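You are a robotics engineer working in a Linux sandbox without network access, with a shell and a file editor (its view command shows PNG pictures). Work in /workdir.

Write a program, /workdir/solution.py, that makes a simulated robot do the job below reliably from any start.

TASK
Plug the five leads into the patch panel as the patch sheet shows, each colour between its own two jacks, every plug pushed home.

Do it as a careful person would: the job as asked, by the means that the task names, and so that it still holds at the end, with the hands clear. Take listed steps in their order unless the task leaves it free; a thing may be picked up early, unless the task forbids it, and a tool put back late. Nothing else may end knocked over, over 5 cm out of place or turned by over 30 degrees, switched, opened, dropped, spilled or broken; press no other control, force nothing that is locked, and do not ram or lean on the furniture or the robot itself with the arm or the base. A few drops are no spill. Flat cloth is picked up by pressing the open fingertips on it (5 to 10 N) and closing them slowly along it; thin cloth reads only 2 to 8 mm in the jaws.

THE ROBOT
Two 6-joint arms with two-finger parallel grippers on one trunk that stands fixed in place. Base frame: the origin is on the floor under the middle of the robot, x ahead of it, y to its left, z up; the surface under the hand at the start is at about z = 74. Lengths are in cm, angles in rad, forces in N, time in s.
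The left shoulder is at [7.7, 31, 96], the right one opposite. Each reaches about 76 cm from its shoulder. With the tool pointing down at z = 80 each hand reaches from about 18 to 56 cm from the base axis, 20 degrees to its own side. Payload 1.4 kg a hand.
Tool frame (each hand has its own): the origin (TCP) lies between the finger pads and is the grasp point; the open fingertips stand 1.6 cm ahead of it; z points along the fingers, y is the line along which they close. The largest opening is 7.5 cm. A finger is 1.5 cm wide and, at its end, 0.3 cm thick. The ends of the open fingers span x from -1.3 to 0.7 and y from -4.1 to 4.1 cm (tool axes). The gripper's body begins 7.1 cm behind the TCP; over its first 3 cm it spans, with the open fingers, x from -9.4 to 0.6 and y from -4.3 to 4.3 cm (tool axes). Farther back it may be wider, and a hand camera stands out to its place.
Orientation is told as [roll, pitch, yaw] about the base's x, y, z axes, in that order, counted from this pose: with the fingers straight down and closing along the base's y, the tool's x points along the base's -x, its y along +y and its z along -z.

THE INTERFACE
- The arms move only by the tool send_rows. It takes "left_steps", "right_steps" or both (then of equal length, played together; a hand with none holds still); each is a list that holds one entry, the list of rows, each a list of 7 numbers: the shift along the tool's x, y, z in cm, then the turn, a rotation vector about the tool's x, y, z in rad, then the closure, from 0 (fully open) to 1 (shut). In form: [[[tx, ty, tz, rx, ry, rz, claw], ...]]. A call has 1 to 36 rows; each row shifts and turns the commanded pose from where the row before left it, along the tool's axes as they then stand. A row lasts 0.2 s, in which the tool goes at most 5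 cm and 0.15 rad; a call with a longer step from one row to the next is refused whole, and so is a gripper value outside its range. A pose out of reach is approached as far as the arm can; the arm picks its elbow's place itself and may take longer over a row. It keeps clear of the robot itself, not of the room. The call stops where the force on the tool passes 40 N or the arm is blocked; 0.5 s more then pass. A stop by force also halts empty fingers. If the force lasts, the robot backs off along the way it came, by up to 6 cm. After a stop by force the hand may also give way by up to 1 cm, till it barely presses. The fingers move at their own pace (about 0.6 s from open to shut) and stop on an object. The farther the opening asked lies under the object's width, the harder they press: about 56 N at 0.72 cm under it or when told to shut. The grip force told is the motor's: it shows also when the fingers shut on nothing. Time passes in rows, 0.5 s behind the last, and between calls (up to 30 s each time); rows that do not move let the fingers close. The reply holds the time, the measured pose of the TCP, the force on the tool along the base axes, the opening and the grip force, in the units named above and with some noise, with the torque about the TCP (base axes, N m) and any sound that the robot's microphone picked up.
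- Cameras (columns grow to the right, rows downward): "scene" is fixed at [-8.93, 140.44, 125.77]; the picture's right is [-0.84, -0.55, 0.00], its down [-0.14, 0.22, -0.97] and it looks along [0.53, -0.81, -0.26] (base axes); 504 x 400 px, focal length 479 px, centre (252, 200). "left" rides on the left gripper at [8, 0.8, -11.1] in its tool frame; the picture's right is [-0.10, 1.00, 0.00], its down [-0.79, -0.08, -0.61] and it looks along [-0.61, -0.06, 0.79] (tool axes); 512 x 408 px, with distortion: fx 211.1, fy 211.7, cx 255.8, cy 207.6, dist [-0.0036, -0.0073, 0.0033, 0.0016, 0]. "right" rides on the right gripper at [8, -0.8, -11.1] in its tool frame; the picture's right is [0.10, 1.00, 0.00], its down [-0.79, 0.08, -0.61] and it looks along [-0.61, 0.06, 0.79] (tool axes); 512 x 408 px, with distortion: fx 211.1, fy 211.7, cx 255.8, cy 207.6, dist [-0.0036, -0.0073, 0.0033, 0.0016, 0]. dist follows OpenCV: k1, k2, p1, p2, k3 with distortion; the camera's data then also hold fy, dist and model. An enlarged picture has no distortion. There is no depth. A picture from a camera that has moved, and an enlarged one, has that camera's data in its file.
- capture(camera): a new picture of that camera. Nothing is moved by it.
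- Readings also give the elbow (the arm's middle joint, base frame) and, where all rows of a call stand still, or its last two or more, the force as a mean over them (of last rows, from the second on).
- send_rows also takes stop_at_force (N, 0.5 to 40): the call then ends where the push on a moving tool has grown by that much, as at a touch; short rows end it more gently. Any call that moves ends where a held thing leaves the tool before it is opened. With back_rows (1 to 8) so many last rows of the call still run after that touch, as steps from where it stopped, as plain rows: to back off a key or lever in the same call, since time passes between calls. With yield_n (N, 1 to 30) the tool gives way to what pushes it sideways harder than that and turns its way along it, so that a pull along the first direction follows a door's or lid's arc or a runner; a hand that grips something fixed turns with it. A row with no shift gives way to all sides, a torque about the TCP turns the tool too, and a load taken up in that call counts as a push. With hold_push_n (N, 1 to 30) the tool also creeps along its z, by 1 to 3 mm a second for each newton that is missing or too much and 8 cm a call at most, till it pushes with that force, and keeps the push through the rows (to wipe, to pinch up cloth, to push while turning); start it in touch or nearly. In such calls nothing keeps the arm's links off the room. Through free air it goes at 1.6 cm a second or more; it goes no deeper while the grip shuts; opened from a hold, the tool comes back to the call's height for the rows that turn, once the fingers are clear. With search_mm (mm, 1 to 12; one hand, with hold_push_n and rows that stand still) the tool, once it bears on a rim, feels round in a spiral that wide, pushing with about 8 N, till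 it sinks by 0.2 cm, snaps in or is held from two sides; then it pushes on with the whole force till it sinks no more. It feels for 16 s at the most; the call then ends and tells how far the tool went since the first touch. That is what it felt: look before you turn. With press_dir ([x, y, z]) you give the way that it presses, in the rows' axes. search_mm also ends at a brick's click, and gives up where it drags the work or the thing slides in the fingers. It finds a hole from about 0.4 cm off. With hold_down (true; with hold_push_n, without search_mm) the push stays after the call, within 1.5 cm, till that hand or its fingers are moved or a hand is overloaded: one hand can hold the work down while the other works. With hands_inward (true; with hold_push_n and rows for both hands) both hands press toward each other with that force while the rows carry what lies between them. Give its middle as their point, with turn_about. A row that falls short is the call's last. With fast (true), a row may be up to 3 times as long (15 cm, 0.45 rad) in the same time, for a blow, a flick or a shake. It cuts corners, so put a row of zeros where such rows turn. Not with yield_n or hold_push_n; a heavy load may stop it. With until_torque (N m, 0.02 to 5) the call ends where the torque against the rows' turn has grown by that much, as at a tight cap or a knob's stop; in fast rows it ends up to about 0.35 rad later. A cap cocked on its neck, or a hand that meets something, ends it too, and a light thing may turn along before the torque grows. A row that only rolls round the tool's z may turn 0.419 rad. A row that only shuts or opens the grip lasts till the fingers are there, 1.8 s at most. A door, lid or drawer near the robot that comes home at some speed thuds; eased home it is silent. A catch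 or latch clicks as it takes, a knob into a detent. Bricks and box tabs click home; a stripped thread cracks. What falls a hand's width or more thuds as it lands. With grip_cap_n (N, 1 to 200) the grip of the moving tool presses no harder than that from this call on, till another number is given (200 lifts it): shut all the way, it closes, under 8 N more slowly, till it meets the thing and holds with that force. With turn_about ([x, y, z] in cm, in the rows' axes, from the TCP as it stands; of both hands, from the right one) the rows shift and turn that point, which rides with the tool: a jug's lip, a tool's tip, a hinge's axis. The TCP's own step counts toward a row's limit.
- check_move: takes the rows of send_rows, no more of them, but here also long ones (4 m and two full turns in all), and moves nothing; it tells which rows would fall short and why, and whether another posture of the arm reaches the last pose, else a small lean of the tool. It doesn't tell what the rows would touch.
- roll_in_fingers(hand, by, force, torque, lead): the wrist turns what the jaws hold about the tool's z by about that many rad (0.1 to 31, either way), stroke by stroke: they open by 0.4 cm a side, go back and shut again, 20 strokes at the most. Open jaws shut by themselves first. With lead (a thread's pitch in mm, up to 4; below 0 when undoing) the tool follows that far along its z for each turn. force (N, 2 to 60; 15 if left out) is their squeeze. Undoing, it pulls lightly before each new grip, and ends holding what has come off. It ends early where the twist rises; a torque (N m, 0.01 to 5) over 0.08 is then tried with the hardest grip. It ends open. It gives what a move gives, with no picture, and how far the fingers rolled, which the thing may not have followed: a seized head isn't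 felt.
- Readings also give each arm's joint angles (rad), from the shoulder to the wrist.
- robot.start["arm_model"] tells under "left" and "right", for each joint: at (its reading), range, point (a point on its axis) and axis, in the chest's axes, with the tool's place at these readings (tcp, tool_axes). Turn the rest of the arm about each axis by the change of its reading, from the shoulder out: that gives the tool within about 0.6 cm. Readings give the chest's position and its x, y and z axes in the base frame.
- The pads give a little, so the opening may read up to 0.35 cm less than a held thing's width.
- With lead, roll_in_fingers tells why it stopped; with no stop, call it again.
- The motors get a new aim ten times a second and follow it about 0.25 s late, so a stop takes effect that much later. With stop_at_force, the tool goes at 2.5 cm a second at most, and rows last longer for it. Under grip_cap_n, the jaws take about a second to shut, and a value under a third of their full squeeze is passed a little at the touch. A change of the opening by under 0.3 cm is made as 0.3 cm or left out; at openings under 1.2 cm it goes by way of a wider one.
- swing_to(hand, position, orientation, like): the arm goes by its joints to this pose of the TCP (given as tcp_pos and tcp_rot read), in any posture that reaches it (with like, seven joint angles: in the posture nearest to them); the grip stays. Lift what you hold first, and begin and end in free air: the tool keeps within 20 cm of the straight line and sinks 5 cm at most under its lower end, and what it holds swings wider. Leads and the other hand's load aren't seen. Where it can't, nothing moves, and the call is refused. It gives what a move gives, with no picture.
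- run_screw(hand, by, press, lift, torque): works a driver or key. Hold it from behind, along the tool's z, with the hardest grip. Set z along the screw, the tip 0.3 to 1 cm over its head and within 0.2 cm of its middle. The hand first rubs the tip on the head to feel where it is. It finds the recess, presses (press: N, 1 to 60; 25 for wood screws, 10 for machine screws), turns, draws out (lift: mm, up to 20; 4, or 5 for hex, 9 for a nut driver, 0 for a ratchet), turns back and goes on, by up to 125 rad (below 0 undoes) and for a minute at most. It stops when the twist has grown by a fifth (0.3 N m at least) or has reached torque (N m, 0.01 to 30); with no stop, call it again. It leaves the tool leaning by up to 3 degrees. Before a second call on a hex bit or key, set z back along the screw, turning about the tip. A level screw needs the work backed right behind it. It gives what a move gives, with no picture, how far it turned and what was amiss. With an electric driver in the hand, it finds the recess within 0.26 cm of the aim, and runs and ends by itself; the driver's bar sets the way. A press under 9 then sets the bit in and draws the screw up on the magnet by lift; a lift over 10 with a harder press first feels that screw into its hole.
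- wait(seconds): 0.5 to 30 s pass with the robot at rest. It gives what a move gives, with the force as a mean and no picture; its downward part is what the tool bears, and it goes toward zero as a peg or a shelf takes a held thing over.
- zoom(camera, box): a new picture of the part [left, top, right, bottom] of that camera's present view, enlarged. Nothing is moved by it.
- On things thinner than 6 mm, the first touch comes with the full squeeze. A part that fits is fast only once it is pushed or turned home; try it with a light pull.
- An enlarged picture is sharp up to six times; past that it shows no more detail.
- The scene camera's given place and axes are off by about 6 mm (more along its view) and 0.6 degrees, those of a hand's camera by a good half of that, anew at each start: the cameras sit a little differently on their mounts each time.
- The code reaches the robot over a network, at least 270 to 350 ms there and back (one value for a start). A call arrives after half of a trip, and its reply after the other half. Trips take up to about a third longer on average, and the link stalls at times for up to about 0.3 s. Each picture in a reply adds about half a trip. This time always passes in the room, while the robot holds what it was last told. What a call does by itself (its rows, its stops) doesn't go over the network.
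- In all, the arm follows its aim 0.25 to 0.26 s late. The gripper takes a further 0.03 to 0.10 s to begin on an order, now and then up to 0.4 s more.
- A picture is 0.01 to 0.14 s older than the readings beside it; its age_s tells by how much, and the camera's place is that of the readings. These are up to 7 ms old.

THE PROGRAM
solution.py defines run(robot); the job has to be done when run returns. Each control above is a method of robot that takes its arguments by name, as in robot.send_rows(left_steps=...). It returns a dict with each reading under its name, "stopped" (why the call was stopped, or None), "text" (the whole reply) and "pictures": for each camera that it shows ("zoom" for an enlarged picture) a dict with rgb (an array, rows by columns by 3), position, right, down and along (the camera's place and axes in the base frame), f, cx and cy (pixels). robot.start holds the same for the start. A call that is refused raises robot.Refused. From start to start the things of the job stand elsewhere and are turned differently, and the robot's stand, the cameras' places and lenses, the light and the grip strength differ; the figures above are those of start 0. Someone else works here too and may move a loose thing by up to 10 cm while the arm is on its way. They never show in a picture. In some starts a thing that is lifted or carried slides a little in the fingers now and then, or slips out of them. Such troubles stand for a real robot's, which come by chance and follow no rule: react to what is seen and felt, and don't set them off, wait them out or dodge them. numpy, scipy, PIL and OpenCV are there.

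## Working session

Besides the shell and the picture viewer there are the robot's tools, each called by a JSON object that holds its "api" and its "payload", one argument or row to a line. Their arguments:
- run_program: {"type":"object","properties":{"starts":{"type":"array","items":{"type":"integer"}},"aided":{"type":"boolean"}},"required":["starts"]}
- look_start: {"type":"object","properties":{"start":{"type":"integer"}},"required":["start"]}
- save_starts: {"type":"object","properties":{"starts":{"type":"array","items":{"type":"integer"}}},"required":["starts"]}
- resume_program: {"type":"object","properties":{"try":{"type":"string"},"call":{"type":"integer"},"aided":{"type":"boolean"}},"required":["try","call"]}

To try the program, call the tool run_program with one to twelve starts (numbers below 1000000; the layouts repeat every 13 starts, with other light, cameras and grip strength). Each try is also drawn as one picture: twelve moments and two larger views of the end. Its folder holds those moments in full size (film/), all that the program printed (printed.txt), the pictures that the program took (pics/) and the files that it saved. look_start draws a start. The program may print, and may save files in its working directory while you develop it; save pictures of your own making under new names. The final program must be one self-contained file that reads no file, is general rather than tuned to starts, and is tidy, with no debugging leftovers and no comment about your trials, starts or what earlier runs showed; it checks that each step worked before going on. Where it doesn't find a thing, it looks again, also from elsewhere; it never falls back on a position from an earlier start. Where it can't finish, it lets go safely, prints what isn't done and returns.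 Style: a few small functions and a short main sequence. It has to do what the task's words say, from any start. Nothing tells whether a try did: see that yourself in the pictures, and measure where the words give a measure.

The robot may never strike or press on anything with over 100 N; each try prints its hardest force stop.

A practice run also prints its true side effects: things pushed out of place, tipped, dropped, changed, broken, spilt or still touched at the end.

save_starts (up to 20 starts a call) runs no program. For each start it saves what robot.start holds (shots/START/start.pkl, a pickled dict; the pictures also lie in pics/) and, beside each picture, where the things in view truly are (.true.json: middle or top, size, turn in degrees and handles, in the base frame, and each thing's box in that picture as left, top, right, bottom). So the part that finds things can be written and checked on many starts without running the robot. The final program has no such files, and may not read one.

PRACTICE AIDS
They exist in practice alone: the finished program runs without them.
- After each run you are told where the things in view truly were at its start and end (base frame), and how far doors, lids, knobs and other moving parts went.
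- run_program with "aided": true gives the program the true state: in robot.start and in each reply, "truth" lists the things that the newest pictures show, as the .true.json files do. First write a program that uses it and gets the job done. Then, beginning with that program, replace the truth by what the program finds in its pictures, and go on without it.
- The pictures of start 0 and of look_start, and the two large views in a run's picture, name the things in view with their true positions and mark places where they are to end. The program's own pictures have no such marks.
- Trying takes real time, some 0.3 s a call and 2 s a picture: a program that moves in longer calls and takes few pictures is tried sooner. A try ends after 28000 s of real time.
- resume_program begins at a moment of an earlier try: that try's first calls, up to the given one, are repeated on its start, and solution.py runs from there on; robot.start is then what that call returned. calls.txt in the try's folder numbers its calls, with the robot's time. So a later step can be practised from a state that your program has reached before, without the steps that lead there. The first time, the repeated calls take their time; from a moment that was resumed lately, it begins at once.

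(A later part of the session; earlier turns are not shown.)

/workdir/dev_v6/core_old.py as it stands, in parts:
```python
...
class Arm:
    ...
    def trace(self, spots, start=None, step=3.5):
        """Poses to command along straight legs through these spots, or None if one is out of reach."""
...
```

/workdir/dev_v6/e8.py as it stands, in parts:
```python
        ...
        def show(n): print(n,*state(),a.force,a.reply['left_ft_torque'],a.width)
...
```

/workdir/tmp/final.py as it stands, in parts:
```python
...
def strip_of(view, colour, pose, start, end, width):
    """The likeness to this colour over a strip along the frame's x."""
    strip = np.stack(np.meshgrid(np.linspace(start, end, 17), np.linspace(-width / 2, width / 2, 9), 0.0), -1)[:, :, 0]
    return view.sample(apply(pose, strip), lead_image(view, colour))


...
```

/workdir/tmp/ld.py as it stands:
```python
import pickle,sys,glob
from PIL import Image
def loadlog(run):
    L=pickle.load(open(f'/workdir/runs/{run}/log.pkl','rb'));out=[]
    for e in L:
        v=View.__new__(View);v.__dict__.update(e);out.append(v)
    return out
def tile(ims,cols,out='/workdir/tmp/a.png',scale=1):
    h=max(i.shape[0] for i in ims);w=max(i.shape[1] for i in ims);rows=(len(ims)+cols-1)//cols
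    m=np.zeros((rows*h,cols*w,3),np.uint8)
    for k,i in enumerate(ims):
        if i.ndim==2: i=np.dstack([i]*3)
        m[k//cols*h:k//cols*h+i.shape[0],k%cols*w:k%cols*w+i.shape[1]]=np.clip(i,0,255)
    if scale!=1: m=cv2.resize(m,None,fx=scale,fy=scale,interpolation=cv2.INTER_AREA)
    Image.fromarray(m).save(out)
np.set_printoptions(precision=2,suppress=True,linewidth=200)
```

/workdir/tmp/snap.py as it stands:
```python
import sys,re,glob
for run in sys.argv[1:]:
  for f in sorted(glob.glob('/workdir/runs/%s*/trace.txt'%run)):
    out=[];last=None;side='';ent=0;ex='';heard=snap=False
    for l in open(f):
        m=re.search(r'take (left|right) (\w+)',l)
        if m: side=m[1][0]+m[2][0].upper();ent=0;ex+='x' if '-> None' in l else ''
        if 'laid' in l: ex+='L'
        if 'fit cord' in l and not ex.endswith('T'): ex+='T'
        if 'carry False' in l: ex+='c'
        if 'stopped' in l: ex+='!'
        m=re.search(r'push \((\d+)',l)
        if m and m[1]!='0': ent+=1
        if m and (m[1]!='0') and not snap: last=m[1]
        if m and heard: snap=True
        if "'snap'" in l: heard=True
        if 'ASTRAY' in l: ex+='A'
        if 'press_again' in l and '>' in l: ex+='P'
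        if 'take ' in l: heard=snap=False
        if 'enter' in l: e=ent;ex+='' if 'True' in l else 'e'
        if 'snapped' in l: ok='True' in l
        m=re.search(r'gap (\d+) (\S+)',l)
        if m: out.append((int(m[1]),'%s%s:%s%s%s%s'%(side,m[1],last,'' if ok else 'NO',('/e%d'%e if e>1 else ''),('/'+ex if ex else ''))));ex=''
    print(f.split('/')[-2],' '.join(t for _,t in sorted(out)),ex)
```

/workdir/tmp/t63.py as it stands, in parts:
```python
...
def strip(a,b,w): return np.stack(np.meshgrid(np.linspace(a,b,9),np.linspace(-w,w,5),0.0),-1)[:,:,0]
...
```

```bash
cd /workdir; python3 tmp/snap.py 033; awk '/> connect \(, blue\)/{f=1} f{print} /< connect/{if(f) exit}' runs/033_start64/trace.txt | cut -c1-200 | grep -v "fit aim" | head -150
```

```text
033_start57 lY0:14 lR1:10/e2 rW2:14 lG3:14 lB5:14 lG6:14 rY7:14 rR8:14/e4 lW9:14/e2 lB10:14 
033_start58 lY0:14/e2 lR1:14/e2 rW2:14/x lG3:14 lB5:14/e2 lG6:14 lY7:14/L rR8:18 rW9:14 lB10:10/e2 
033_start59 lY0:14 lR1:14 rW2:18 lG3:18/e2 lB5:14 lG6:18/e14/ee rY7:14 rR8:18/e2 lW9:14 lB10:14 
033_start60 rY0:14/e2 lR1:14 lW2:14 lG3:21 lB5:14 lG6:18/e4 lY7:14/e2 lR8:14 rW9:14 lB10:14/e2 
033_start61 lY0:14/e2 lR1:14/!xxcLTL rW2:18 lG3:14 lB5:14 lG6:14/e2 rY7:14 rR8:18/e2 rW9:14 lB10:18 
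033_start62 lY0:18 lR1:14/e2 rW2:14 lG3:14/e2 lB5:14 lG6:10/e2 rY7:18/e2 rR8:14 rW9:14/e2 lB10:14 
033_start63 lY0:14 lR1:14/e2 rW2:18 lG3:14/e2 lB5:14 lG6:18/e2 rY7:14 rR8:14/e2 rW9:14 lB10:14 
033_start64 lY0:14/e2 lR1:14 rW2:18 lG3:18 lB5:18/cLTLcLTLccLTLL lG6:18/e2 rY7:18 rR8:14 rW9:18/e2 lB10:14 
033_start65 lY0:14/e2 rR1:14 rW2:18 lG3:14 rB5:14 lG6:10/e2 rY7:14 rR8:18 rW9:14/e2 lB10:18 
033_start66 lY0:14/e2 rR1:14 rW2:14 lG3:14 lB5:14 lG6:14 rY7:18/e2 rR8:14/e2 rW9:14/L lB10:18 
033_start67 lY0:18/e2 lR1:14 rW2:14 lG3:14/e2 lB5:18 lG6:14/e2 lY7:14/L rR8:14 rW9:14 lB10:10/e2 
033_start68 lY0:14/e2 lR1:14 rW2:14 lG3:14/e2 lB5:10/e2 lG6:10/e2 rY7:14 rR8:18/e2 lW9:14 lB10:14 
  637 > connect (, blue)
  640     wide #79 left blue 9 [45.71 41.91 92.32]
  640      verify blue #80 <56.5 38.4 74.7 y-16 r-5> q0.99
  640      verify blue #81 <57.8 42.9 74.7 y-15 r-6> q0.99
  640   plans 6 of ways l0.70:5:0.00 l0.70:10:0.00 r0.70:5:0.00 r0.70:10:0.00 l0.55:5:-0.15 r0.55:5:0.00 -> ('left', 10, 0.0)
  646      fit take blue #82 <56.5 38.3 74.7 y-17 r-5> q0.99 d [ 0.09 -0.05 -0.  ] [-0.   -0.01 -0.02]
  650      fit take blue #83 <56.5 38.4 74.7 y-17 r-3> q0.92 d [-0.06  0.07 -0.01] [ 0.   -0.03  0.  ]
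  658      steps -0.06,-0.04,-0.10 | 0.10,0.05,-0.04 | 0.07,-0.04,0.10 | -0.02,-0.03,-0.06 | -0.53,-0.13,-0.54 | 0.26,0.06,0.29
  658    take left blue <56.5 38.4 74.7 y-16 r-5> pitch,yaw [-0.7  0. ] -> [0.16 0.   0.29] 1.3
  682    carry True T[35.66 -8.21 78.72  0.   -0.7  -0.  ] 1.3 dev 0.5 0.7 0.3 0.2 0.2 0.4 0.3 0.2 0.3 0.3 0.3 0.4 0.4 0.5 0.7
  686      ring #84 [0.   0.15 0.08] q0.88
  697      push (4, 0, 0) True [-1.71  0.1   0.15] [-0.2 -0.6  0.2] [-5.1, 2.0, -0.9] 1.33 dev 2.1
  697      steps -0.17,-0.12,-0.07 | 0.04,-0.02,0.12 | -0.08,-0.19,-0.24 | -0.02,-0.01,-0.05 | -0.03,-0.01,0.16 | 0.16,-0.07,0.16 | -0.03,0.10,0.08 | -0.00,0.10,-0.16 | -0.18,0.03,-0.09
  697    enter True
  703      push (10,) True [-0.12  0.19  0.29] [ 0.6 -2.4  0.9] [-6.5, -2.3, 1.3] 1.33 dev 5.2
  710    ! left push {'heard': 'snap'} [45.1  -7.81 79.22  0.04 -0.79 -0.02]
  710      push (14,) True [0.56 0.34 0.32] [ 1.6 -1.4  0.4] [-13.8, -2.6, 2.9] 1.33 dev 8.4
  716      push (18,) True [0.69 0.41 0.35] [ 1.8 -1.4  0.5] [-17.9, -2.0, 3.9] 1.33 dev 10.8
  718      push (0,) True [ 0.1  -0.01  0.16] [ 0.8 -0.7 -0.4] [-2.5, 0.6, 1.9] 1.33 dev 0.1
  718    snapped True
  723      seen #85 blue -0.10
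  723    gap 10 -0.10
  728     wide #86 left blue 0 [45.83 41.93 92.72]
  731     wide #87 left blue 4 [38.16 36.01 94.3 ]
  731      verify blue #88 <35.1 19.8 74.7 y38 r-0> q0.99
  731   plans 4 of ways l0.70:5:0.00 r0.70:5:0.00 l0.55:5:-0.15 r0.55:5:0.00 -> ('left', 5, 0.0)
  737      fit take blue #89 <35.1 20.0 74.7 y38 r-3> q0.84 d [ 0.14  0.17 -0.  ] [-0.    0.05  0.01]
  741      fit take blue #90 <35.1 20.1 74.7 y38 r-1> q0.76 d [ 0.11  0.07 -0.  ] [-0.   -0.04 -0.  ]
  749      steps -0.14,0.11,0.04 | -0.04,0.09,-0.04 | 0.11,0.12,0.08 | -0.06,0.20,0.01 | 0.05,0.03,0.01 | 0.08,-0.00,0.04
  749    take left blue <35.1 19.8 74.7 y38 r-0> pitch,yaw [-0.7  0. ] -> [0.01 0.   0.02] 1.37
  760    carry False T[ 35.51 -11.71  81.84   0.    -0.7   -0.  ] 1.37 dev 0.1 0.1 0.6 0.7 1.2 4.2
  769    carry True T[34.23 19.14 77.62  0.   -0.7   0.66] 1.37 dev 0.2 1.6 0.1 0.2 0.2 0.3
  775    laid (<35.1 19.8 74.8 y38 r0>) (<35.2 19.8 77.2 y38 r0>)
  779     wide #91 left blue 5 [34.97 10.48 94.37]
  779      verify blue #92 <34.9 19.6 74.7 y42 r-2> q0.97
  779   plans 0 of ways l0.70:5:0.00 r0.70:5:0.00 l0.55:5:-0.15 r0.55:5:0.00 -> None
  779   free_cord #91 blue ((<30.8 8.4 74.8 y76 r0>, 12.50))
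  790      fit cord blue #93 <30.6 8.4 74.8 y76 r0> q1.00 d [0.  0.2 0. ] [ 0.  0. -0.]
  793      fit cord blue #94 <30.6 8.4 74.8 y76 r0> q1.00 d [0. 0. 0.] [ 0.  0. -0.]
  801      steps 0.06,-0.04,0.42 | -0.04,0.08,-0.03 | -0.08,-0.01,-0.15 | 0.08,-0.03,0.20 | -0.02,0.06,-0.05 | 0.09,-0.08,0.21
  801    take left blue <30.8 8.4 74.8 y76 r0> pitch,yaw [-0.05  0.  ] -> [ 0.   0.  -0.1] 0.22
  816    carry True T[27.9   7.98 77.75  0.   -0.05  1.2 ] 0.22 dev 0.3 0.4 0.4 0.3 0.2 0.3 0.3 0.4 0.3
  822    laid (<32.6 20.0 74.8 y69 r0>, <33.8 20.5 74.8 y76 r0>) (<32.7 20.0 77.2 y69 r-1>)
  826     wide #95 left blue 9 [34.95 10.25 94.26]
  826      verify blue #96 <36.1 17.0 74.7 y23 r-3> q0.97
  826   plans 4 of ways l0.70:5:0.00 r0.70:5:0.00 l0.55:5:-0.15 r0.55:5:0.00 -> ('left', 5, 0.0)
  831      fit take blue #97 <36.1 16.9 74.7 y23 r-4> q0.92 d [-0.04 -0.07 -0.  ] [ 0.    0.01 -0.  ]
  835      fit take blue #98 <36.3 16.8 74.7 y26 r-2> q0.93 d [ 0.1  -0.21 -0.01] [ 0.   -0.03  0.07]
  846      steps -0.14,0.24,0.08 | 0.07,0.10,0.07 | -0.08,0.23,-0.12 | 0.00,0.00,0.15 | 0.48,-0.37,0.32 | 0.66,-0.39,0.63 | 0.68,-0.34,0.42
  846    take left blue <36.1 17.0 74.7 y23 r-3> pitch,yaw [-0.7  0. ] -> [ 0.41 -0.    0.46] 1.33
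  852    carry False T[ 35.91 -11.71  82.29   0.    -0.7   -0.  ] 1.33 dev 2.4 0.3 2.6
  858    carry True T[35.52 16.74 78.07  0.   -0.7   0.4 ] 1.33 dev 0.2 0.3 0.6 0.6
  869    laid (<36.1 17.0 74.8 y23 r0>) (<36.4 16.5 77.4 y23 r0>)
  872     wide #99 left blue 6 [35.    9.96 94.55]
  872      verify blue #100 <47.5 -10.0 74.8 y3 r3> q0.86
  872      verify blue #101 <36.5 16.6 74.8 y30 r-13> q0.94
  872   plans 0 of ways l0.70:5:0.00 r0.70:5:0.00 l0.55:5:-0.15 r0.55:5:0.00 -> None
  872   free_cord #99 blue ((<30.4 8.1 74.8 y70 r0>, 11.00), (<29.9 6.7 74.8 y70 r0>, 12.50))
  883      fit cord blue #102 <30.3 8.1 74.8 y70 r0> q1.00 d [0.  0.1 0. ] [0. 0. 0.]
  887      fit cord blue #103 <30.3 8.1 74.8 y70 r0> q1.00 d [0. 0. 0.] [0. 0. 0.]
  895      steps 0.01,-0.02,0.08 | 0.00,0.04,0.09 | -0.05,0.05,-0.05 | -0.01,0.07,-0.03 | 0.00,0.08,-0.08 | -0.15,0.06,0.34
  895    take left blue <30.4 8.1 74.8 y70 r0> pitch,yaw [-0.35  0.  ] -> [0.   0.   0.05] 0.22
  907    carry True T[28.33  9.09 77.87  0.   -0.35  1.2 ] 0.22 dev 0.1 0.1 0.2 0.5 0.6 0.6 0.8
  913    laid (<32.6 20.0 74.8 y69 r0>, <34.1 18.5 74.8 y70 r0>) (<33.0 19.4 77.5 y69 r-1>)
  917     wide #104 left blue 7 [34.97  9.88 94.55]
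  917      verify blue #105 <35.9 16.4 74.7 y25 r-8> q0.98
  917   plans 4 of ways l0.70:5:0.00 r0.70:5:0.00 l0.55:5:-0.15 r0.55:5:0.00 -> ('right', 5, 0.0)
  929      fit take blue #106 <36.5 16.5 74.6 y24 r-6> q0.87 d [ 0.56 -0.14  0.  ] [-0.   -0.03 -0.01]
  933      fit take blue #107 <36.9 16.6 74.6 y24 r-6> q0.90 d [ 0.38 -0.14  0.  ] [-0.   -0.01 -0.  ]
  942      steps 0.07,-0.30,-0.23 | 0.12,0.11,0.01 | -0.08,-0.09,0.01 | 0.14,0.27,0.26 | 0.19,0.25,0.34 | 0.02,-0.15,-0.02
  942    take right blue <35.9 16.4 74.7 y25 r-8> pitch,yaw [-0.7  0. ] -> [-0.12 -0.    0.06] 1.37
  950    carry False T[ 35.38 -11.71  81.89   0.    -0.7   -0.  ] 1.37 dev 1.7 0.1 1.9 4.8
  954    carry False T[34.82 15.94 77.67  0.   -0.7   0.43] 1.37 dev 0.0 2.9
  964    laid (<35.9 16.4 74.8 y25 r0>) (<35.5 10.9 82.0 y21 r-5>)
  972     wide #108 left blue 6 [35.01 10.03 94.6 ]
  972      verify blue #109 <36.6 13.1 74.7 y36 r-1> q0.79
  972      verify blue #110 <24.7 -5.1 74.8 y-119 r2> q0.39
  972      verify blue #111 <34.2 10.7 74.7 y-140 r2> q0.44
  972      verify blue #112 <27.1 -1.0 74.7 y-135 r1> q0.35
  972      verify blue #113 <29.6 2.4 74.8 y-130 r0> q0.37
  972   plans 0 of ways l0.70:5:0.00 r0.70:5:0.00 l0.55:5:-0.15 r0.55:5:0.00 -> None
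  972   free_cord #108 blue ((<31.9 6.9 74.8 y76 r0>, 8.00), (<31.5 5.5 74.8 y76 r0>, 9.50), (<31.1 4.0 74.8 y70 r0>, 11.00), (<30.4 2.7 74.8 y59 r0>, 12.50))
  992      fit cord blue #114 <31.7 7.0 74.8 y70 r0> q1.00 d [0.  0.2 0. ] [ 0.   0.  -0.1]
  996      fit cord blue #115 <31.6 7.0 74.8 y70 r0> q1.00 d [0.  0.1 0. ] [ 0.  0. -0.]
 1004      steps 0.29,-0.07,-0.15 | 0.07,-0.05,-0.09 | 0.10,0.10,0.14 | -0.03,-0.01,-0.09 | -0.06,-0.14,-0.04 | -0.13,-0.20,0.32
 1004    take right blue <31.9 6.9 74.8 y76 r0> pitch,yaw [-0.7  0. ] -> [ 0.07 -0.    0.06] 0.18
 1024    carry True T[ 26.96 -27.    77.74   0.    -0.7    0.9 ] 0.18 dev 0.5 0.9 0.1 0.5 0.6 0.8 0.9 0.6 0.4 0.7 0.8 0.9
 1030    laid (<32.6 -20.0 74.8 y52 r0>, <33.8 14.7 74.8 y76 r0>) (<33.2 -19.3 77.6 y51 r2>)
 1034     wide #116 right blue 3 [ 27.64 -27.85  89.66]
 1034      verify blue #117 <35.0 -23.0 74.7 y-54 r3> q0.94
 1034   plans 4 of ways l0.70:5:0.00 r0.70:5:0.00 l0.55:5:-0.15 r0.55:5:0.00 -> ('left', 5, 0.0)
 1045      fit take blue #118 <35.8 -23.7 74.8 y-58 r10> q0.94 d [0.98 0.22 0.  ] [-0.   -0.13 -0.06]
 1049      fit take blue #119 <36.1 -23.8 74.8 y-57 r13> q0.94 d [ 0.26  0.19 -0.  ] [ 0.   -0.04  0.  ]
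 1057      steps -0.29,0.28,-0.55 | 0.01,-0.08,0.16 | -0.11,0.06,-0.19 | 0.04,-0.05,0.10 | 0.16,-0.26,0.37 | 0.15,-0.21,0.33
 1057    take left blue <35.0 -23.0 74.7 y-54 r3> pitch,yaw [-0.7  0. ] -> [0.53 0.   0.47] 1.37
 1066    carry True T[ 36.03 -11.71  82.3    0.    -0.7   -0.  ] 1.37 dev 1.7 0.2 0.4 0.2 1.2
 1070      ring #120 [0.   0.17 0.17] q0.81
 1081      push (4, 0, 0) True [-1.85  0.11  0.18] [ 0.2 -0.1  0. ] [-4.3, 0.4, 0.5] 1.37 dev 2.4
 1081      steps -0.20,0.33,-0.26 | 0.09,-0.01,0.05 | -0.07,-0.28,-0.38 | -0.07,0.14,-0.25 | 0.13,-0.32,0.82 | 0.12,0.26,-0.05 | -0.04,-0.17,-0.05 | -0.01,-0.04,0.10 | 0.01,-0.02,-0.08
 1081    enter True
 1087      push (10,) True [-1.58  0.33  0.05] [ 2.5 -1.  -0. ] [-11.4, -3.4, 2.0] 1.37 dev 6.4
 1093      push (14,) True [-1.41  0.44  0.05] [ 2.8 -1.1 -0.1] [-13.4, -4.0, 2.6] 1.37 dev 8.9
 1099      push (18,) True [-1.26  0.51 -0.01] [ 3.2 -1.1  0. ] [-18.6, -3.4, 2.2] 1.37 dev 11.5
 1106      push (21,) True [-1.04  0.66 -0.38] [ 3.5 -0.8 -0.1] [-20.6, -3.6, 0.5] 1.33 dev 13.4
 1112      push (24,) True [ 2.1   1.42 -0.4 ] [ 1.8 -5.   3.2] [-15.6, -4.6, -2.3] 1.37 dev 13.2
 1114      push (0,) True [0.58 0.13 0.43] [-0.3 -0.2  0.6] [0.0, 0.3, 0.8] 1.37 dev 0.7
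 1114    snapped False
 1120      push (-3,) True [-1.58  0.1  -1.77] [ 2.3  3.1 -1.7] [1.7, -2.4, -0.3] 1.37 dev 1.3
 1122      push (0,) True [-4.45  0.13 -1.12] [ 1.   1.5 -0.3] [1.3, -2.3, -0.4] 1.37 dev 1.5
 1135    carry True T[ 32.23 -19.54  78.15  -0.    -0.7   -0.9 ] 1.37 dev 0.1 0.4 0.6 0.8 1.2
 1142    laid (<32.6 -20.0 74.8 y-52 r0>, <35.0 -23.0 74.8 y-54 r0>) (<33.0 -20.8 78.4 y-52 r3>)
 1150     wide #121 right blue 9 [ 27.87 -27.93  89.92]
 1150      verify blue #122 <32.2 -17.7 74.7 y-105 r13> q0.88
 1150   plans 2 of ways l0.70:5:0.00 r0.70:5:0.00 l0.55:5:-0.15 r0.55:5:0.00 -> ('left', 5, 0.0)
 1162      fit take blue #123 <32.4 -18.6 74.9 y-106 r16> q0.99 d [0.82 0.45 0.  ] [-0.   -0.05 -0.01]
 1166      fit take blue #124 <32.3 -18.8 75.0 y-105 r18> q0.98 d [ 0.2  -0.09  0.  ] [ 0.   -0.03  0.  ]
 1174      steps -0.04,0.32,-0.47 | 0.09,-0.17,0.37 | 0.22,-0.18,0.26 | 0.02,0.05,-0.13 | -0.03,-0.07,-0.01 | -0.03,-0.12,0.08
 1174    take left blue <32.2 -17.7 74.7 y-105 r13> pitch,yaw [-0.7  0. ] -> [ 0.41 -0.    0.3 ] 1.33
 1184    carry True T[ 35.91 -11.71  82.13   0.    -0.7   -0.  ] 1.33 dev 1.4 0.1 0.4 0.8 0.3
 1188      ring #125 [0.  0.2 0.1] q0.66
 1193      ring #126 [0.   0.12 0.18] q0.87
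 1204      push (4, 0, 0) True [-1.13  0.02 -0.19] [-0.4 -1.2  0.9] [-3.6, 1.5, -2.0] 1.33 dev 2.1
 1204      steps -0.28,0.13,-0.15 | 0.05,0.26,-0.11 | 0.00,-0.02,-0.03 | -0.01,-0.12,0.09 | 0.05,-0.04,0.02 | -0.06,-0.03,-0.03 | 0.03,-0.12,-0.10 | -0.05,-0.05,0.11 | -0.01,-0.05,-0.00 | 0.12,-0.07,-
 1204    enter True
 1214      push (10,) True [ 0.12  0.21 -0.04] [ 1.1 -2.7  0.6] [-10.6, 0.7, 0.5] 1.37 dev 6.2
 1220      push (14,) True [ 0.38  0.38 -0.05] [ 0.5 -2.   0.3] [-13.1, -2.5, 1.4] 1.37 dev 9.6
 1227    ! left push {'heard': 'snap'} [ 46.32 -11.2   81.9    0.    -0.48   0.01]
 1227      push (18,) True [ 1.36  0.41 -0.09] [ 0.2 -3.6  1. ] [-14.7, -2.0, 0.3] 1.37 dev 11.7
 1233      push (21,) True [ 1.51  0.5  -0.05] [ 0.5 -4.3  1. ] [-17.6, -3.3, -1.6] 1.37 dev 13.6
 1235      push (0,) True [ 0.56 -0.11 -0.13] [-1.  -2.1  0.3] [-0.4, 1.4, -0.9] 1.37 dev 0.8
 1235    snapped True
 1240      seen #127 blue -0.03
 1240    gap 5 -0.03
 1240 < connect None
```

```bash
cd /workdir && grep -n "stopped" runs/033_start61/trace.txt | cut -c1-330; grep -n "final\|press_again" runs/033_start64/trace.txt
```

```text
165:  556    ! left take {'stopped': 'stopped in row 1 (left hand): the force on the tool passed its limit at 40 N (the readings are from after the stop); the commanded pose is now the measured one'} [ 37.14 -11.29  77.32   0.04  -0.77  -1.24]
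382: 1425    final 5 0.04
384: 1427    final 10 0.03
386: 1429    final 9 0.02
388: 1439    final 3 -0.11
390: 1441    final 8 0.01
392: 1443    final 2 -0.05
394: 1445    final 7 0.06
396: 1447    final 1 -0.03
398: 1449    final 6 -0.03
400: 1451    final 0 -0.04
```

```bash
cd /workdir && grep -n -B2 "final 5" runs/033_start64/trace.txt; python3 tmp/show.py -c4 -s0.75 033_start64 87 91 99 108 116 121 127 $(grep -B1 "final 5" runs/033_start64/trace.txt | head -1 | sed 's/.*#\([0-9]*\).*/\1/')
```

```text
380- 1416 < connect None
381- 1425      seen #141 blue 0.04
382: 1425    final 5 0.04
```

View /workdir/tmp/a.png

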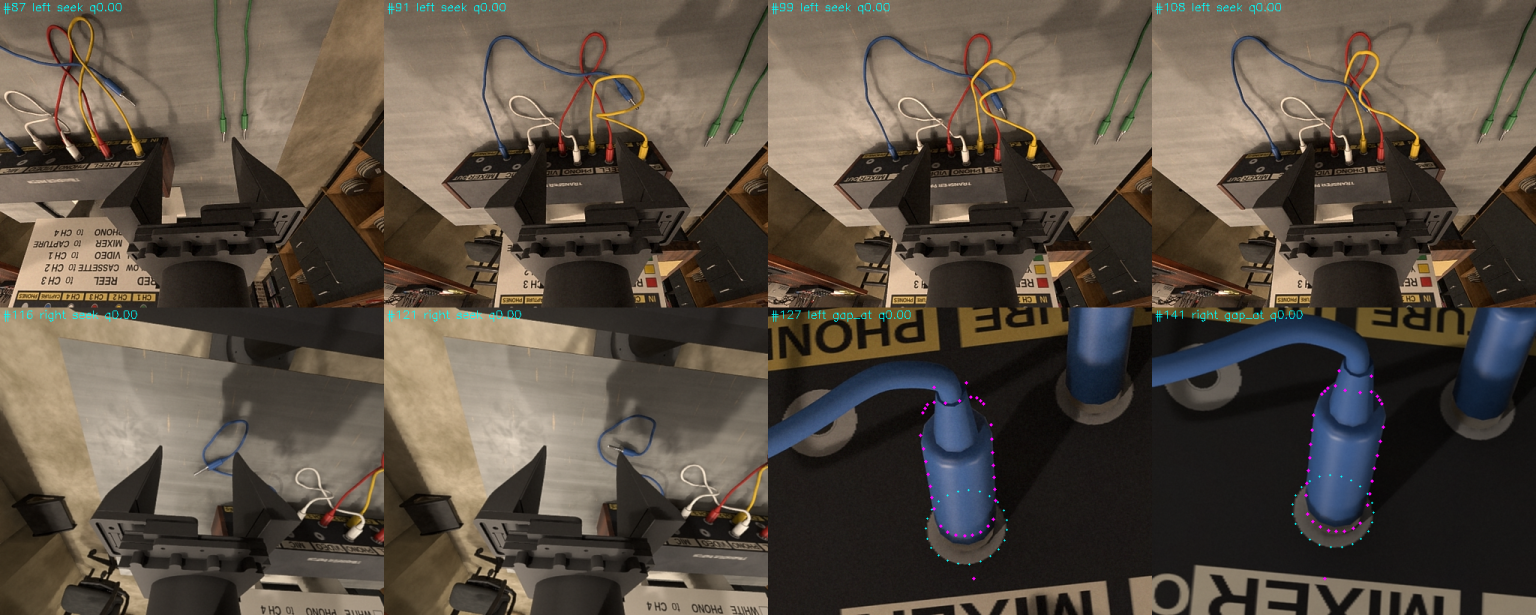

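View /workdir/runs/033_start64/film.png

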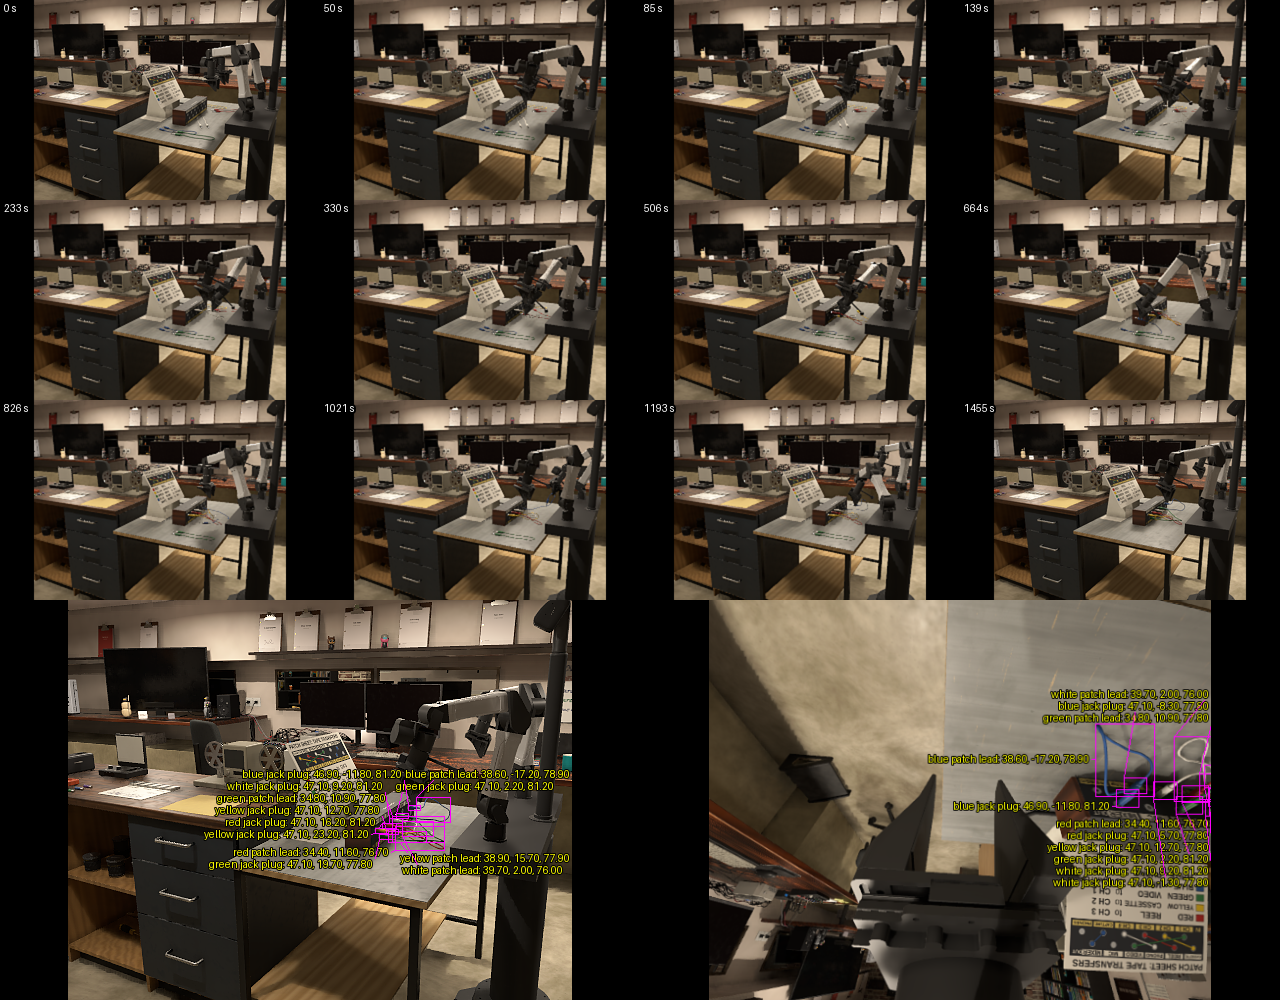

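```bash
cd /workdir && awk '/> connect \(, red\)/{f=1} f{print} /< connect/{if(f) exit}' runs/033_start61/trace.txt | cut -c1-220 | grep -v "fit aim\|push (" | head -90; cat tmp/mkresume.py; cat dev/r7.py
```

```text
  427 > connect (, red)
  435     wide #67 right red 10 [ 45.89 -33.87  93.01]
  435      verify red #68 <54.4 -29.6 74.7 y-20 r-4> q0.99
  435      verify red #69 <56.2 -25.3 74.7 y-18 r-6> q0.99
  435   plans 3 of ways l0.70:1:0.00 l0.70:8:0.00 r0.70:1:0.15 r0.70:8:0.00 l0.55:1:0.00 r0.55:1:0.30 -> ('right', 8, 0.0)
  440      fit take red #70 <54.4 -29.5 74.7 y-21 r-4> q0.99 d [-0.06  0.08 -0.  ] [ 0.    0.   -0.02]
  444      fit take red #71 <54.3 -29.6 74.7 y-22 r-4> q0.91 d [-0.11 -0.1  -0.01] [-0.   -0.01 -0.  ]
  452      steps 0.09,0.08,0.01 | -0.05,0.12,-0.04 | 0.03,0.04,0.18 | -0.14,0.04,0.01 | -0.38,-0.06,-0.31 | 0.18,-0.02,0.09
  452    take right red <54.4 -29.6 74.7 y-20 r-4> pitch,yaw [-0.7  0. ] -> [0.18 0.   0.15] 1.28
  471    carry True T[36.    5.81 78.58 -0.   -0.7  -0.01] 1.28 dev 0.8 0.1 0.4 0.4 0.7 0.4 0.5 0.5 0.5 0.6 0.6 0.9
  475      ring #72 [ 0.   -0.24  0.06] q0.59
  492      steps -0.52,-0.25,-0.34 | -0.12,0.17,-0.03 | -0.27,0.01,-0.60 | -0.26,-0.40,-0.38 | 0.08,0.20,0.54 | 0.19,0.14,0.54 | 0.06,0.26,0.25 | -0.09,0.14,-0.04 | 0.02,0.01,-0.00
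  492    enter True
  511    ! right push {'heard': 'snap'} [45.31  5.2  79.1   0.03 -0.75 -0.03]
  519    snapped True
  524      seen #73 red -0.06
  524    gap 8 -0.06
  529     wide #74 right red 0 [ 45.72 -34.09  92.87]
  532     wide #75 right red 11 [ 38.09 -28.06  94.52]
  532      verify red #76 <35.5 -10.8 74.7 y-70 r-4> q0.90
  532   plans 2 of ways l0.70:1:0.00 r0.70:1:0.15 l0.55:1:0.00 r0.55:1:0.30 -> ('left', 1, 0.0)
  542      fit take red #77 <35.8 -11.1 74.7 y-71 r-0> q0.95 d [0.41 0.25 0.  ] [-0.   -0.06 -0.02]
  546      fit take red #78 <36.1 -11.2 74.7 y-70 r3> q0.92 d [ 0.16  0.19 -0.  ] [ 0.   -0.05  0.01]
  556    ! left take {'stopped': 'stopped in row 1 (left hand): the force on the tool passed its limit at 40 N (the readings are from after the stop); the commanded pose is now the measured one'} [ 37.14 -11.29  77.32   
  560      steps -0.20,0.14,-0.18 | 0.10,0.03,0.18 | -0.00,0.05,-0.01 | 0.13,-0.03,0.13 | 0.41,-0.35,0.58 | 0.85,-0.73,1.14 | 0.75,-0.77,1.04
  560    take left red <35.5 -10.8 74.7 y-70 r-4> pitch,yaw [-0.7  0. ] -> None 2.32
  568     wide #79 right red 12 [35.59 -2.07 94.64]
  568      verify red #80 <36.8 -10.2 74.7 y-73 r0> q0.88
  568   plans 2 of ways l0.70:1:0.00 r0.70:1:0.15 l0.55:1:0.00 r0.55:1:0.30 -> ('left', 1, 0.0)
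  580      fit take red #81 <37.2 -10.5 74.7 y-73 r-0> q0.96 d [ 0.44  0.24 -0.  ] [-0.    0.01  0.  ]
  584      fit take red #82 <37.3 -10.5 74.7 y-73 r1> q0.93 d [0.01 0.15 0.  ] [ 0.   -0.01  0.  ]
  603      steps -0.21,0.06,-0.04 | -0.03,0.08,-0.05 | 0.10,-0.08,0.16 | 0.15,-0.10,0.11 | 0.39,-0.20,0.65 | 0.80,-0.64,1.17 | 0.72,-0.75,1.00
  603    take left red <36.8 -10.2 74.7 y-73 r0> pitch,yaw [-0.55  0.  ] -> None 2.32
  612     wide #83 right red 12 [35.52 -2.12 94.53]
  612      verify red #84 <37.6 -9.6 74.7 y-71 r-1> q0.94
  612   plans 2 of ways l0.70:1:0.00 r0.70:1:0.15 l0.55:1:0.00 r0.55:1:0.30 -> ('left', 1, 0.0)
  624      fit take red #85 <37.9 -10.0 74.7 y-71 r0> q0.96 d [ 0.49  0.13 -0.  ] [-0.   -0.03 -0.01]
  628      fit take red #86 <38.1 -10.0 74.7 y-71 r4> q0.88 d [ 0.06  0.22 -0.  ] [ 0.   -0.07  0.01]
  638      steps -0.40,0.26,-0.27 | 0.02,-0.08,0.17 | -0.12,0.01,-0.04 | 0.05,-0.01,0.03 | 0.32,-0.33,0.59 | 0.73,-0.49,1.06 | 0.72,-0.59,0.83
  638    take left red <37.6 -9.6 74.7 y-71 r-1> pitch,yaw [-0.7  0. ] -> [0.68 0.   0.69] 1.32
  649    carry False T[36.56 16.31 82.52 -0.   -0.7  -0.01] 1.32 dev 2.0 1.6 1.1 1.0 0.8 3.6
  659    carry True T[37.5  -9.24 78.3   0.   -0.7  -1.23] 1.32 dev 0.0 1.6 0.2 0.2 0.4 0.7
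  665    laid (<37.6 -9.6 74.8 y-71 r0>) (<37.8 -10.2 77.6 y-71 r0>)
  674     wide #87 right red 10 [ 40.44 -10.    91.06]
  674      verify red #88 <36.7 -10.3 74.8 y-70 r-7> q0.97
  674   plans 0 of ways l0.70:1:0.00 r0.70:1:0.15 l0.55:1:0.00 r0.55:1:0.30 -> None
  674   free_cord #87 red ((<33.8 -1.3 74.8 y-76 r0>, 9.50), (<33.2 0.1 74.8 y-64 r0>, 11.00), (<32.4 1.4 74.8 y-64 r0>, 12.50))
  690      fit cord red #89 <33.7 -1.3 74.8 y-76 r0> q1.00 d [ 0.  -0.1  0. ] [0. 0. 0.]
  693      fit cord red #90 <33.6 -1.3 74.8 y-76 r0> q1.00 d [-0.  -0.1  0. ] [0. 0. 0.]
  701      steps -0.15,0.26,-0.18 | 0.01,0.09,-0.05 | 0.08,0.00,0.18 | -0.10,0.12,-0.11 | 0.14,-0.06,0.03 | -0.05,0.04,0.46
  701    take left red <33.8 -1.3 74.8 y-76 r0> pitch,yaw [-0.7  0. ] -> [-0.04 -0.    0.19] 0.24
  714    carry True T[ 28.96 -10.01  77.87   0.    -0.7   -1.21] 0.24 dev 1.0 0.3 0.2 0.3 0.4 0.7 0.2 0.3
  720    laid (<32.8 -19.9 74.8 y-69 r0>, <36.2 -10.5 74.8 y-76 r0>) (<32.9 -20.1 77.1 y-69 r0>)
  728     wide #91 right red 10 [ 28.3  -27.74  90.47]
  728      verify red #92 <30.2 -20.1 74.7 y-97 r-1> q0.99
  728   plans 2 of ways l0.70:1:0.00 r0.70:1:0.15 l0.55:1:0.00 r0.55:1:0.30 -> ('left', 1, 0.0)
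  739      fit take red #93 <30.8 -20.7 74.7 y-98 r2> q0.99 d [ 0.5   0.66 -0.  ] [-0.   -0.06 -0.01]
  743      fit take red #94 <30.9 -20.8 74.7 y-97 r4> q0.99 d [ 0.09  0.14 -0.  ] [ 0.   -0.04  0.01]
  751      steps -0.28,0.45,-0.50 | 0.05,-0.13,0.06 | -0.01,0.06,0.05 | 0.22,-0.21,0.12 | 0.13,-0.01,0.11 | -0.02,0.09,0.37
  751    take left red <30.2 -20.1 74.7 y-97 r-1> pitch,yaw [-0.7  0. ] -> [ 0.1  -0.    0.48] 1.28
  767    carry True T[35.98 16.31 82.31 -0.   -0.7  -0.01] 1.28 dev 1.1 0.1 0.4 0.5 0.6 0.7 0.8 1.0 1.0 1.0
  771      ring #95 [ 0.    0.16 -0.11] q0.82
  782      steps -0.47,0.37,-0.26 | 0.23,-0.14,0.20 | -0.04,0.26,-0.10 | 0.17,-0.20,0.09 | -0.05,0.16,-0.05 | 0.04,-0.11,0.01 | -0.08,0.04,0.04 | -0.07,0.05,-0.13 | -0.23,-0.04,0.01
  782    enter True
  794    ! left push {'heard': 'snap'} [45.72 16.43 82.2   0.02 -0.7  -0.01]
  802    snapped True
  807      seen #96 red -0.04
  807    gap 1 -0.04
  807 < connect None
"""usage: mkresume.py RUN experiment.py  -> solution.py that rebuilds the Job of that run (for resume_program)"""
import sys,pickle,re,base64,zlib,os,numpy as np
run,exp=sys.argv[1:3]
d=f'/workdir/runs/{run}/'
if os.path.exists(d+'state.pkl'): S=pickle.load(open(d+'state.pkl','rb'))
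else:
    st=pickle.load(open('/workdir/shots/%s/start.pkl'%run.split('start')[1],'rb'))
    for p in st['pictures'].values(): p['rgb']=np.zeros(p['rgb'].shape,np.uint8)
    S=dict(start=st,err=[],grey=[])
    L=open(d+'trace.txt').read().split('\n')
    for l in L[:2]:
        v=[np.array(x.split(),float) for x in re.findall(r'\[([^\]]*)\]',l)]
        S['err'].append(np.r_[np.radians(v[0]),v[1],np.radians(v[2]),v[3]]);S['grey'].append(v[5])
    S['panel']=pickle.load(open(d+'log.pkl','rb'))[-1]['panel'];S['wiring']=eval(L[2].split('wiring')[1])
src=''.join(open('/workdir/dev/%s.py'%n).read() for n in('core','see','act','dbg'))
src+='\nimport base64,zlib\nS=pickle.loads(zlib.decompress(base64.b64decode(%r)))\n'%base64.b64encode(zlib.compress(pickle.dumps(S)))
src+='''
def rebuild(robot,filled={},holding=None):
    class Fake: start=S['start']
    job=Job(Fake);job.panel=S['panel'];job.wiring=S['wiring'];job.filled=dict(filled);job.home=set(filled)
    for a,e,g in zip(job.arms,S['err'],S['grey']):
        a.robot=robot;a.error=e;a.grey=g;a.note(robot.start);a.command=a.read;a.heard=''
        a.opening=0 if a.side==holding else a.width
    return job
def scene(robot,tag,box=(120,170,420,400)):
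    r=robot.zoom(camera='scene',box=list(box));cv2.imwrite(tag+'.jpg',r['pictures']['zoom']['rgb'][...,::-1])
'''+open(exp).read()
open('/workdir/solution.py','w').write(src)
def _run(robot):
    job=rebuild(robot,{2:'white'},'left');arm=job.arms[0]
    hold=PLUGGING_HOLDS[0];held=frame([.06,0,.09])@hold;seat=job.seat(9)
    job.lying={'blue':[plug_frame(39.5,31.6,74.7,.6),plug_frame(42.2,27.6,74.7,.6)]}
    scene(robot,'s0')
    if not insert(job,arm,'white',9,seat,held):
        scene(robot,'s1')
        put_aside(job,'white',plug_frame(34.7,21.4,74.7,1.2),held,(arm,hold,9,0))
        scene(robot,'s2')
        connect(job,'white')
    scene(robot,'s3')
    clear_hands(job)
```

```bash
cd /workdir && python3 tmp/show.py -c4 -s0.75 033_start61 75 76 77 78 79 82 86 87
```

```text
(no output)
```

View /workdir/tmp/a.png

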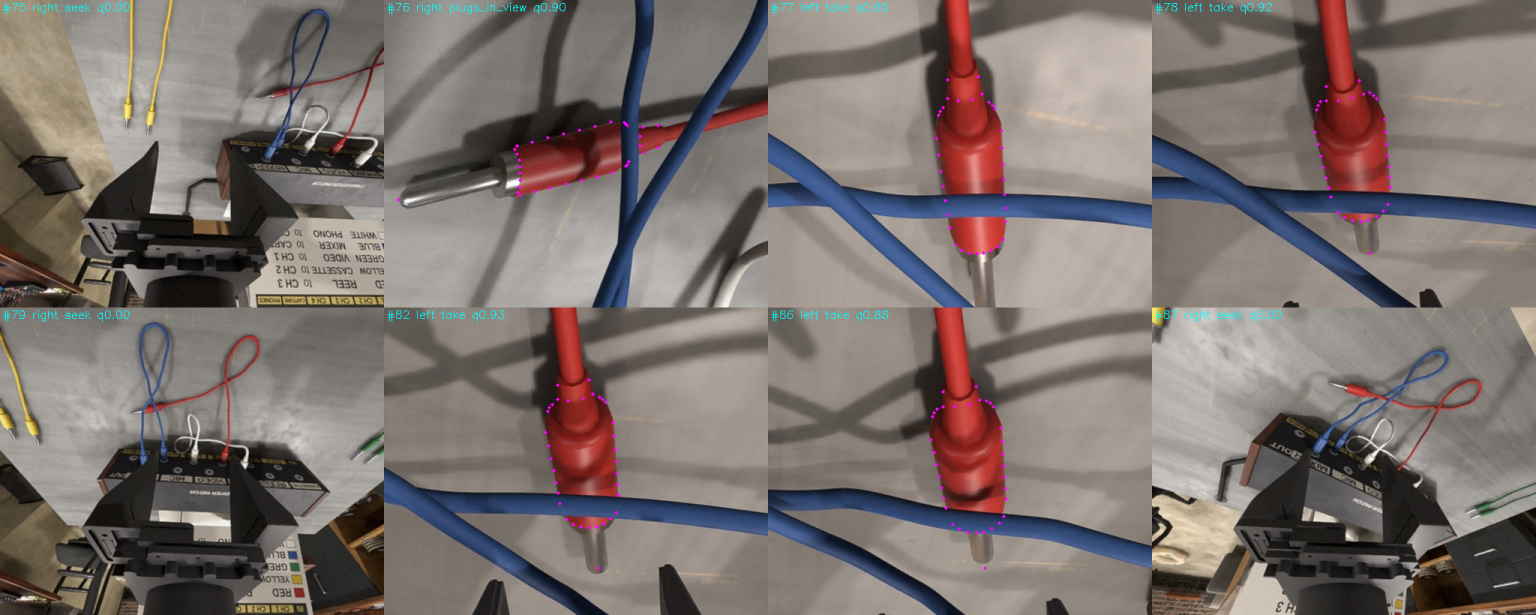

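```bash
cd /workdir && cat > tmp/t66.py <<'E'
import sys,glob,os,re
exec(open('/workdir/tmp/show.py').read().split("if __name__")[0])
class A: pass
tot=0
for d in sorted(glob.glob('/workdir/runs/0[23][23789]_start*')):
    run=os.path.basename(d)
    if run[:3] in('022','023'): continue
    L=loadlog(run);T=open(d+'/trace.txt').read().split('\n');ns=[]
    for i,l in enumerate(T):
        m=re.search(r'fit take (\w+) #(\d+)',l)
        if m: ns.append(int(m.group(2)))
        m=re.search(r'   take (left|right) (\w+) <(.*?)> pitch,yaw \[(.*?)\] -> (\[.*?\]|None) ([\d.]+)',l)
        if m and ns:
            c=[];tot+=1
            for n in ns:
                v=L[n];v.rgb=cv2.imdecode(v.jpg,1);v.arm=A();v.arm.grey=v.grey
                c.append(np.isnan(strip_of(v,v.colour,v.fit,-1.6,1.6,1)).mean())
                c.append(np.isnan(strip_of(v,v.colour,v.fit,-3,3,2.5)).mean())
            nxt=T[i+1][6:19].strip();bad=m.group(5)=='None' or 'carry False' in T[i+1]
            if max(c[::2])>.03 or bad: print(run,ns,m.group(2),np.round(c,2),m.group(5),m.group(6),nxt)
            ns=[]
print(tot)
E
time python3 tmp/t66.py
```

```text
027_start31 [81, 82] blue [0.3  0.28 0.43 0.27] [-0.02 -0.    0.17] 1.38 carry True
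027_start32 [42] white [0. 0.] None 4.49 wide #43
027_start32 [45] white [0. 0.] None 4.45 wide #46
027_start32 [48] white [0. 0.] None 4.49 wide #49
028_start29 [98, 99] yellow [0.   0.07 0.23 0.25] [0.32 0.   0.1 ] 1.29 carry True
028_start35 [76, 77] red [0.18 0.12 0.18 0.21] None 2.26 wide #78
028_start36 [102, 103] yellow [0.18 0.24 0.39 0.37] [0.73 0.   0.84] 1.33 carry Fals
029_start37 [104, 105] yellow [0.   0.07 0.48 0.27] [-0.04 -0.    0.24] 1.35 carry True
029_start40 [103, 104] yellow [0.   0.08 0.55 0.33] [ 0.15 -0.    0.18] 1.3 carry True
029_start42 [96, 97] yellow [0.   0.08 0.52 0.4 ] [ 0.11 -0.    0.1 ] 1.29 carry True
032_start46 [92, 93] yellow [0.   0.06 0.49 0.29] [0.44 0.   0.35] 1.32 carry True
032_start49 [88, 89] yellow [0.   0.03 0.18 0.22] [0.26 0.   0.23] 1.37 carry True
032_start50 [46] white [0. 0.] None 4.47 wide #47
032_start50 [49] white [0. 0.] None 4.47 wide #50
032_start50 [52] white [0. 0.] None 4.47 wide #53
032_start50 [114, 115] yellow [0.   0.05 0.37 0.27] [ 0.11 -0.    0.49] 1.35 carry True
032_start53 [93, 94] yellow [0.   0.07 0.33 0.23] [0.31 0.   0.36] 1.29 carry True
032_start55 [95, 96] yellow [0.   0.04 0.42 0.35] [ 0.16  0.   -0.06] 1.29 carry True
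033_start58 [42] white [0. 0.] None 4.49 wide #43
033_start59 [94, 95] yellow [0.35 0.3  0.27 0.33] [0.2  0.   0.18] 1.37 carry True
033_start61 [77, 78] red [0.19 0.1  0.04 0.18] None 2.32 wide #79
033_start61 [81, 82] red [0.19 0.1  0.1  0.14] None 2.32 wide #83
033_start61 [85, 86] red [0.22 0.12 0.   0.16] [0.68 0.   0.69] 1.32 carry Fals
033_start63 [99, 100] yellow [0.   0.01 0.14 0.2 ] [0.25 0.   0.38] 1.33 carry True
033_start64 [89, 90] blue [0.   0.28 0.3  0.35] [0.01 0.   0.02] 1.37 carry Fals
033_start64 [97, 98] blue [0.   0.12 0.   0.  ] [ 0.41 -0.    0.46] 1.33 carry Fals
033_start64 [106, 107] blue [0.05 0.22 0.   0.  ] [-0.12 -0.    0.06] 1.37 carry Fals
033_start66 [87, 88] yellow [0.   0.05 0.28 0.24] [0.26 0.   0.31] 1.32 carry True
033_start68 [95, 96] yellow [0.   0.03 0.24 0.25] [-0.06 -0.   -0.02] 1.33 carry True
477
real	0m25.791s
user	0m25.164s
sys	0m1.506s
```

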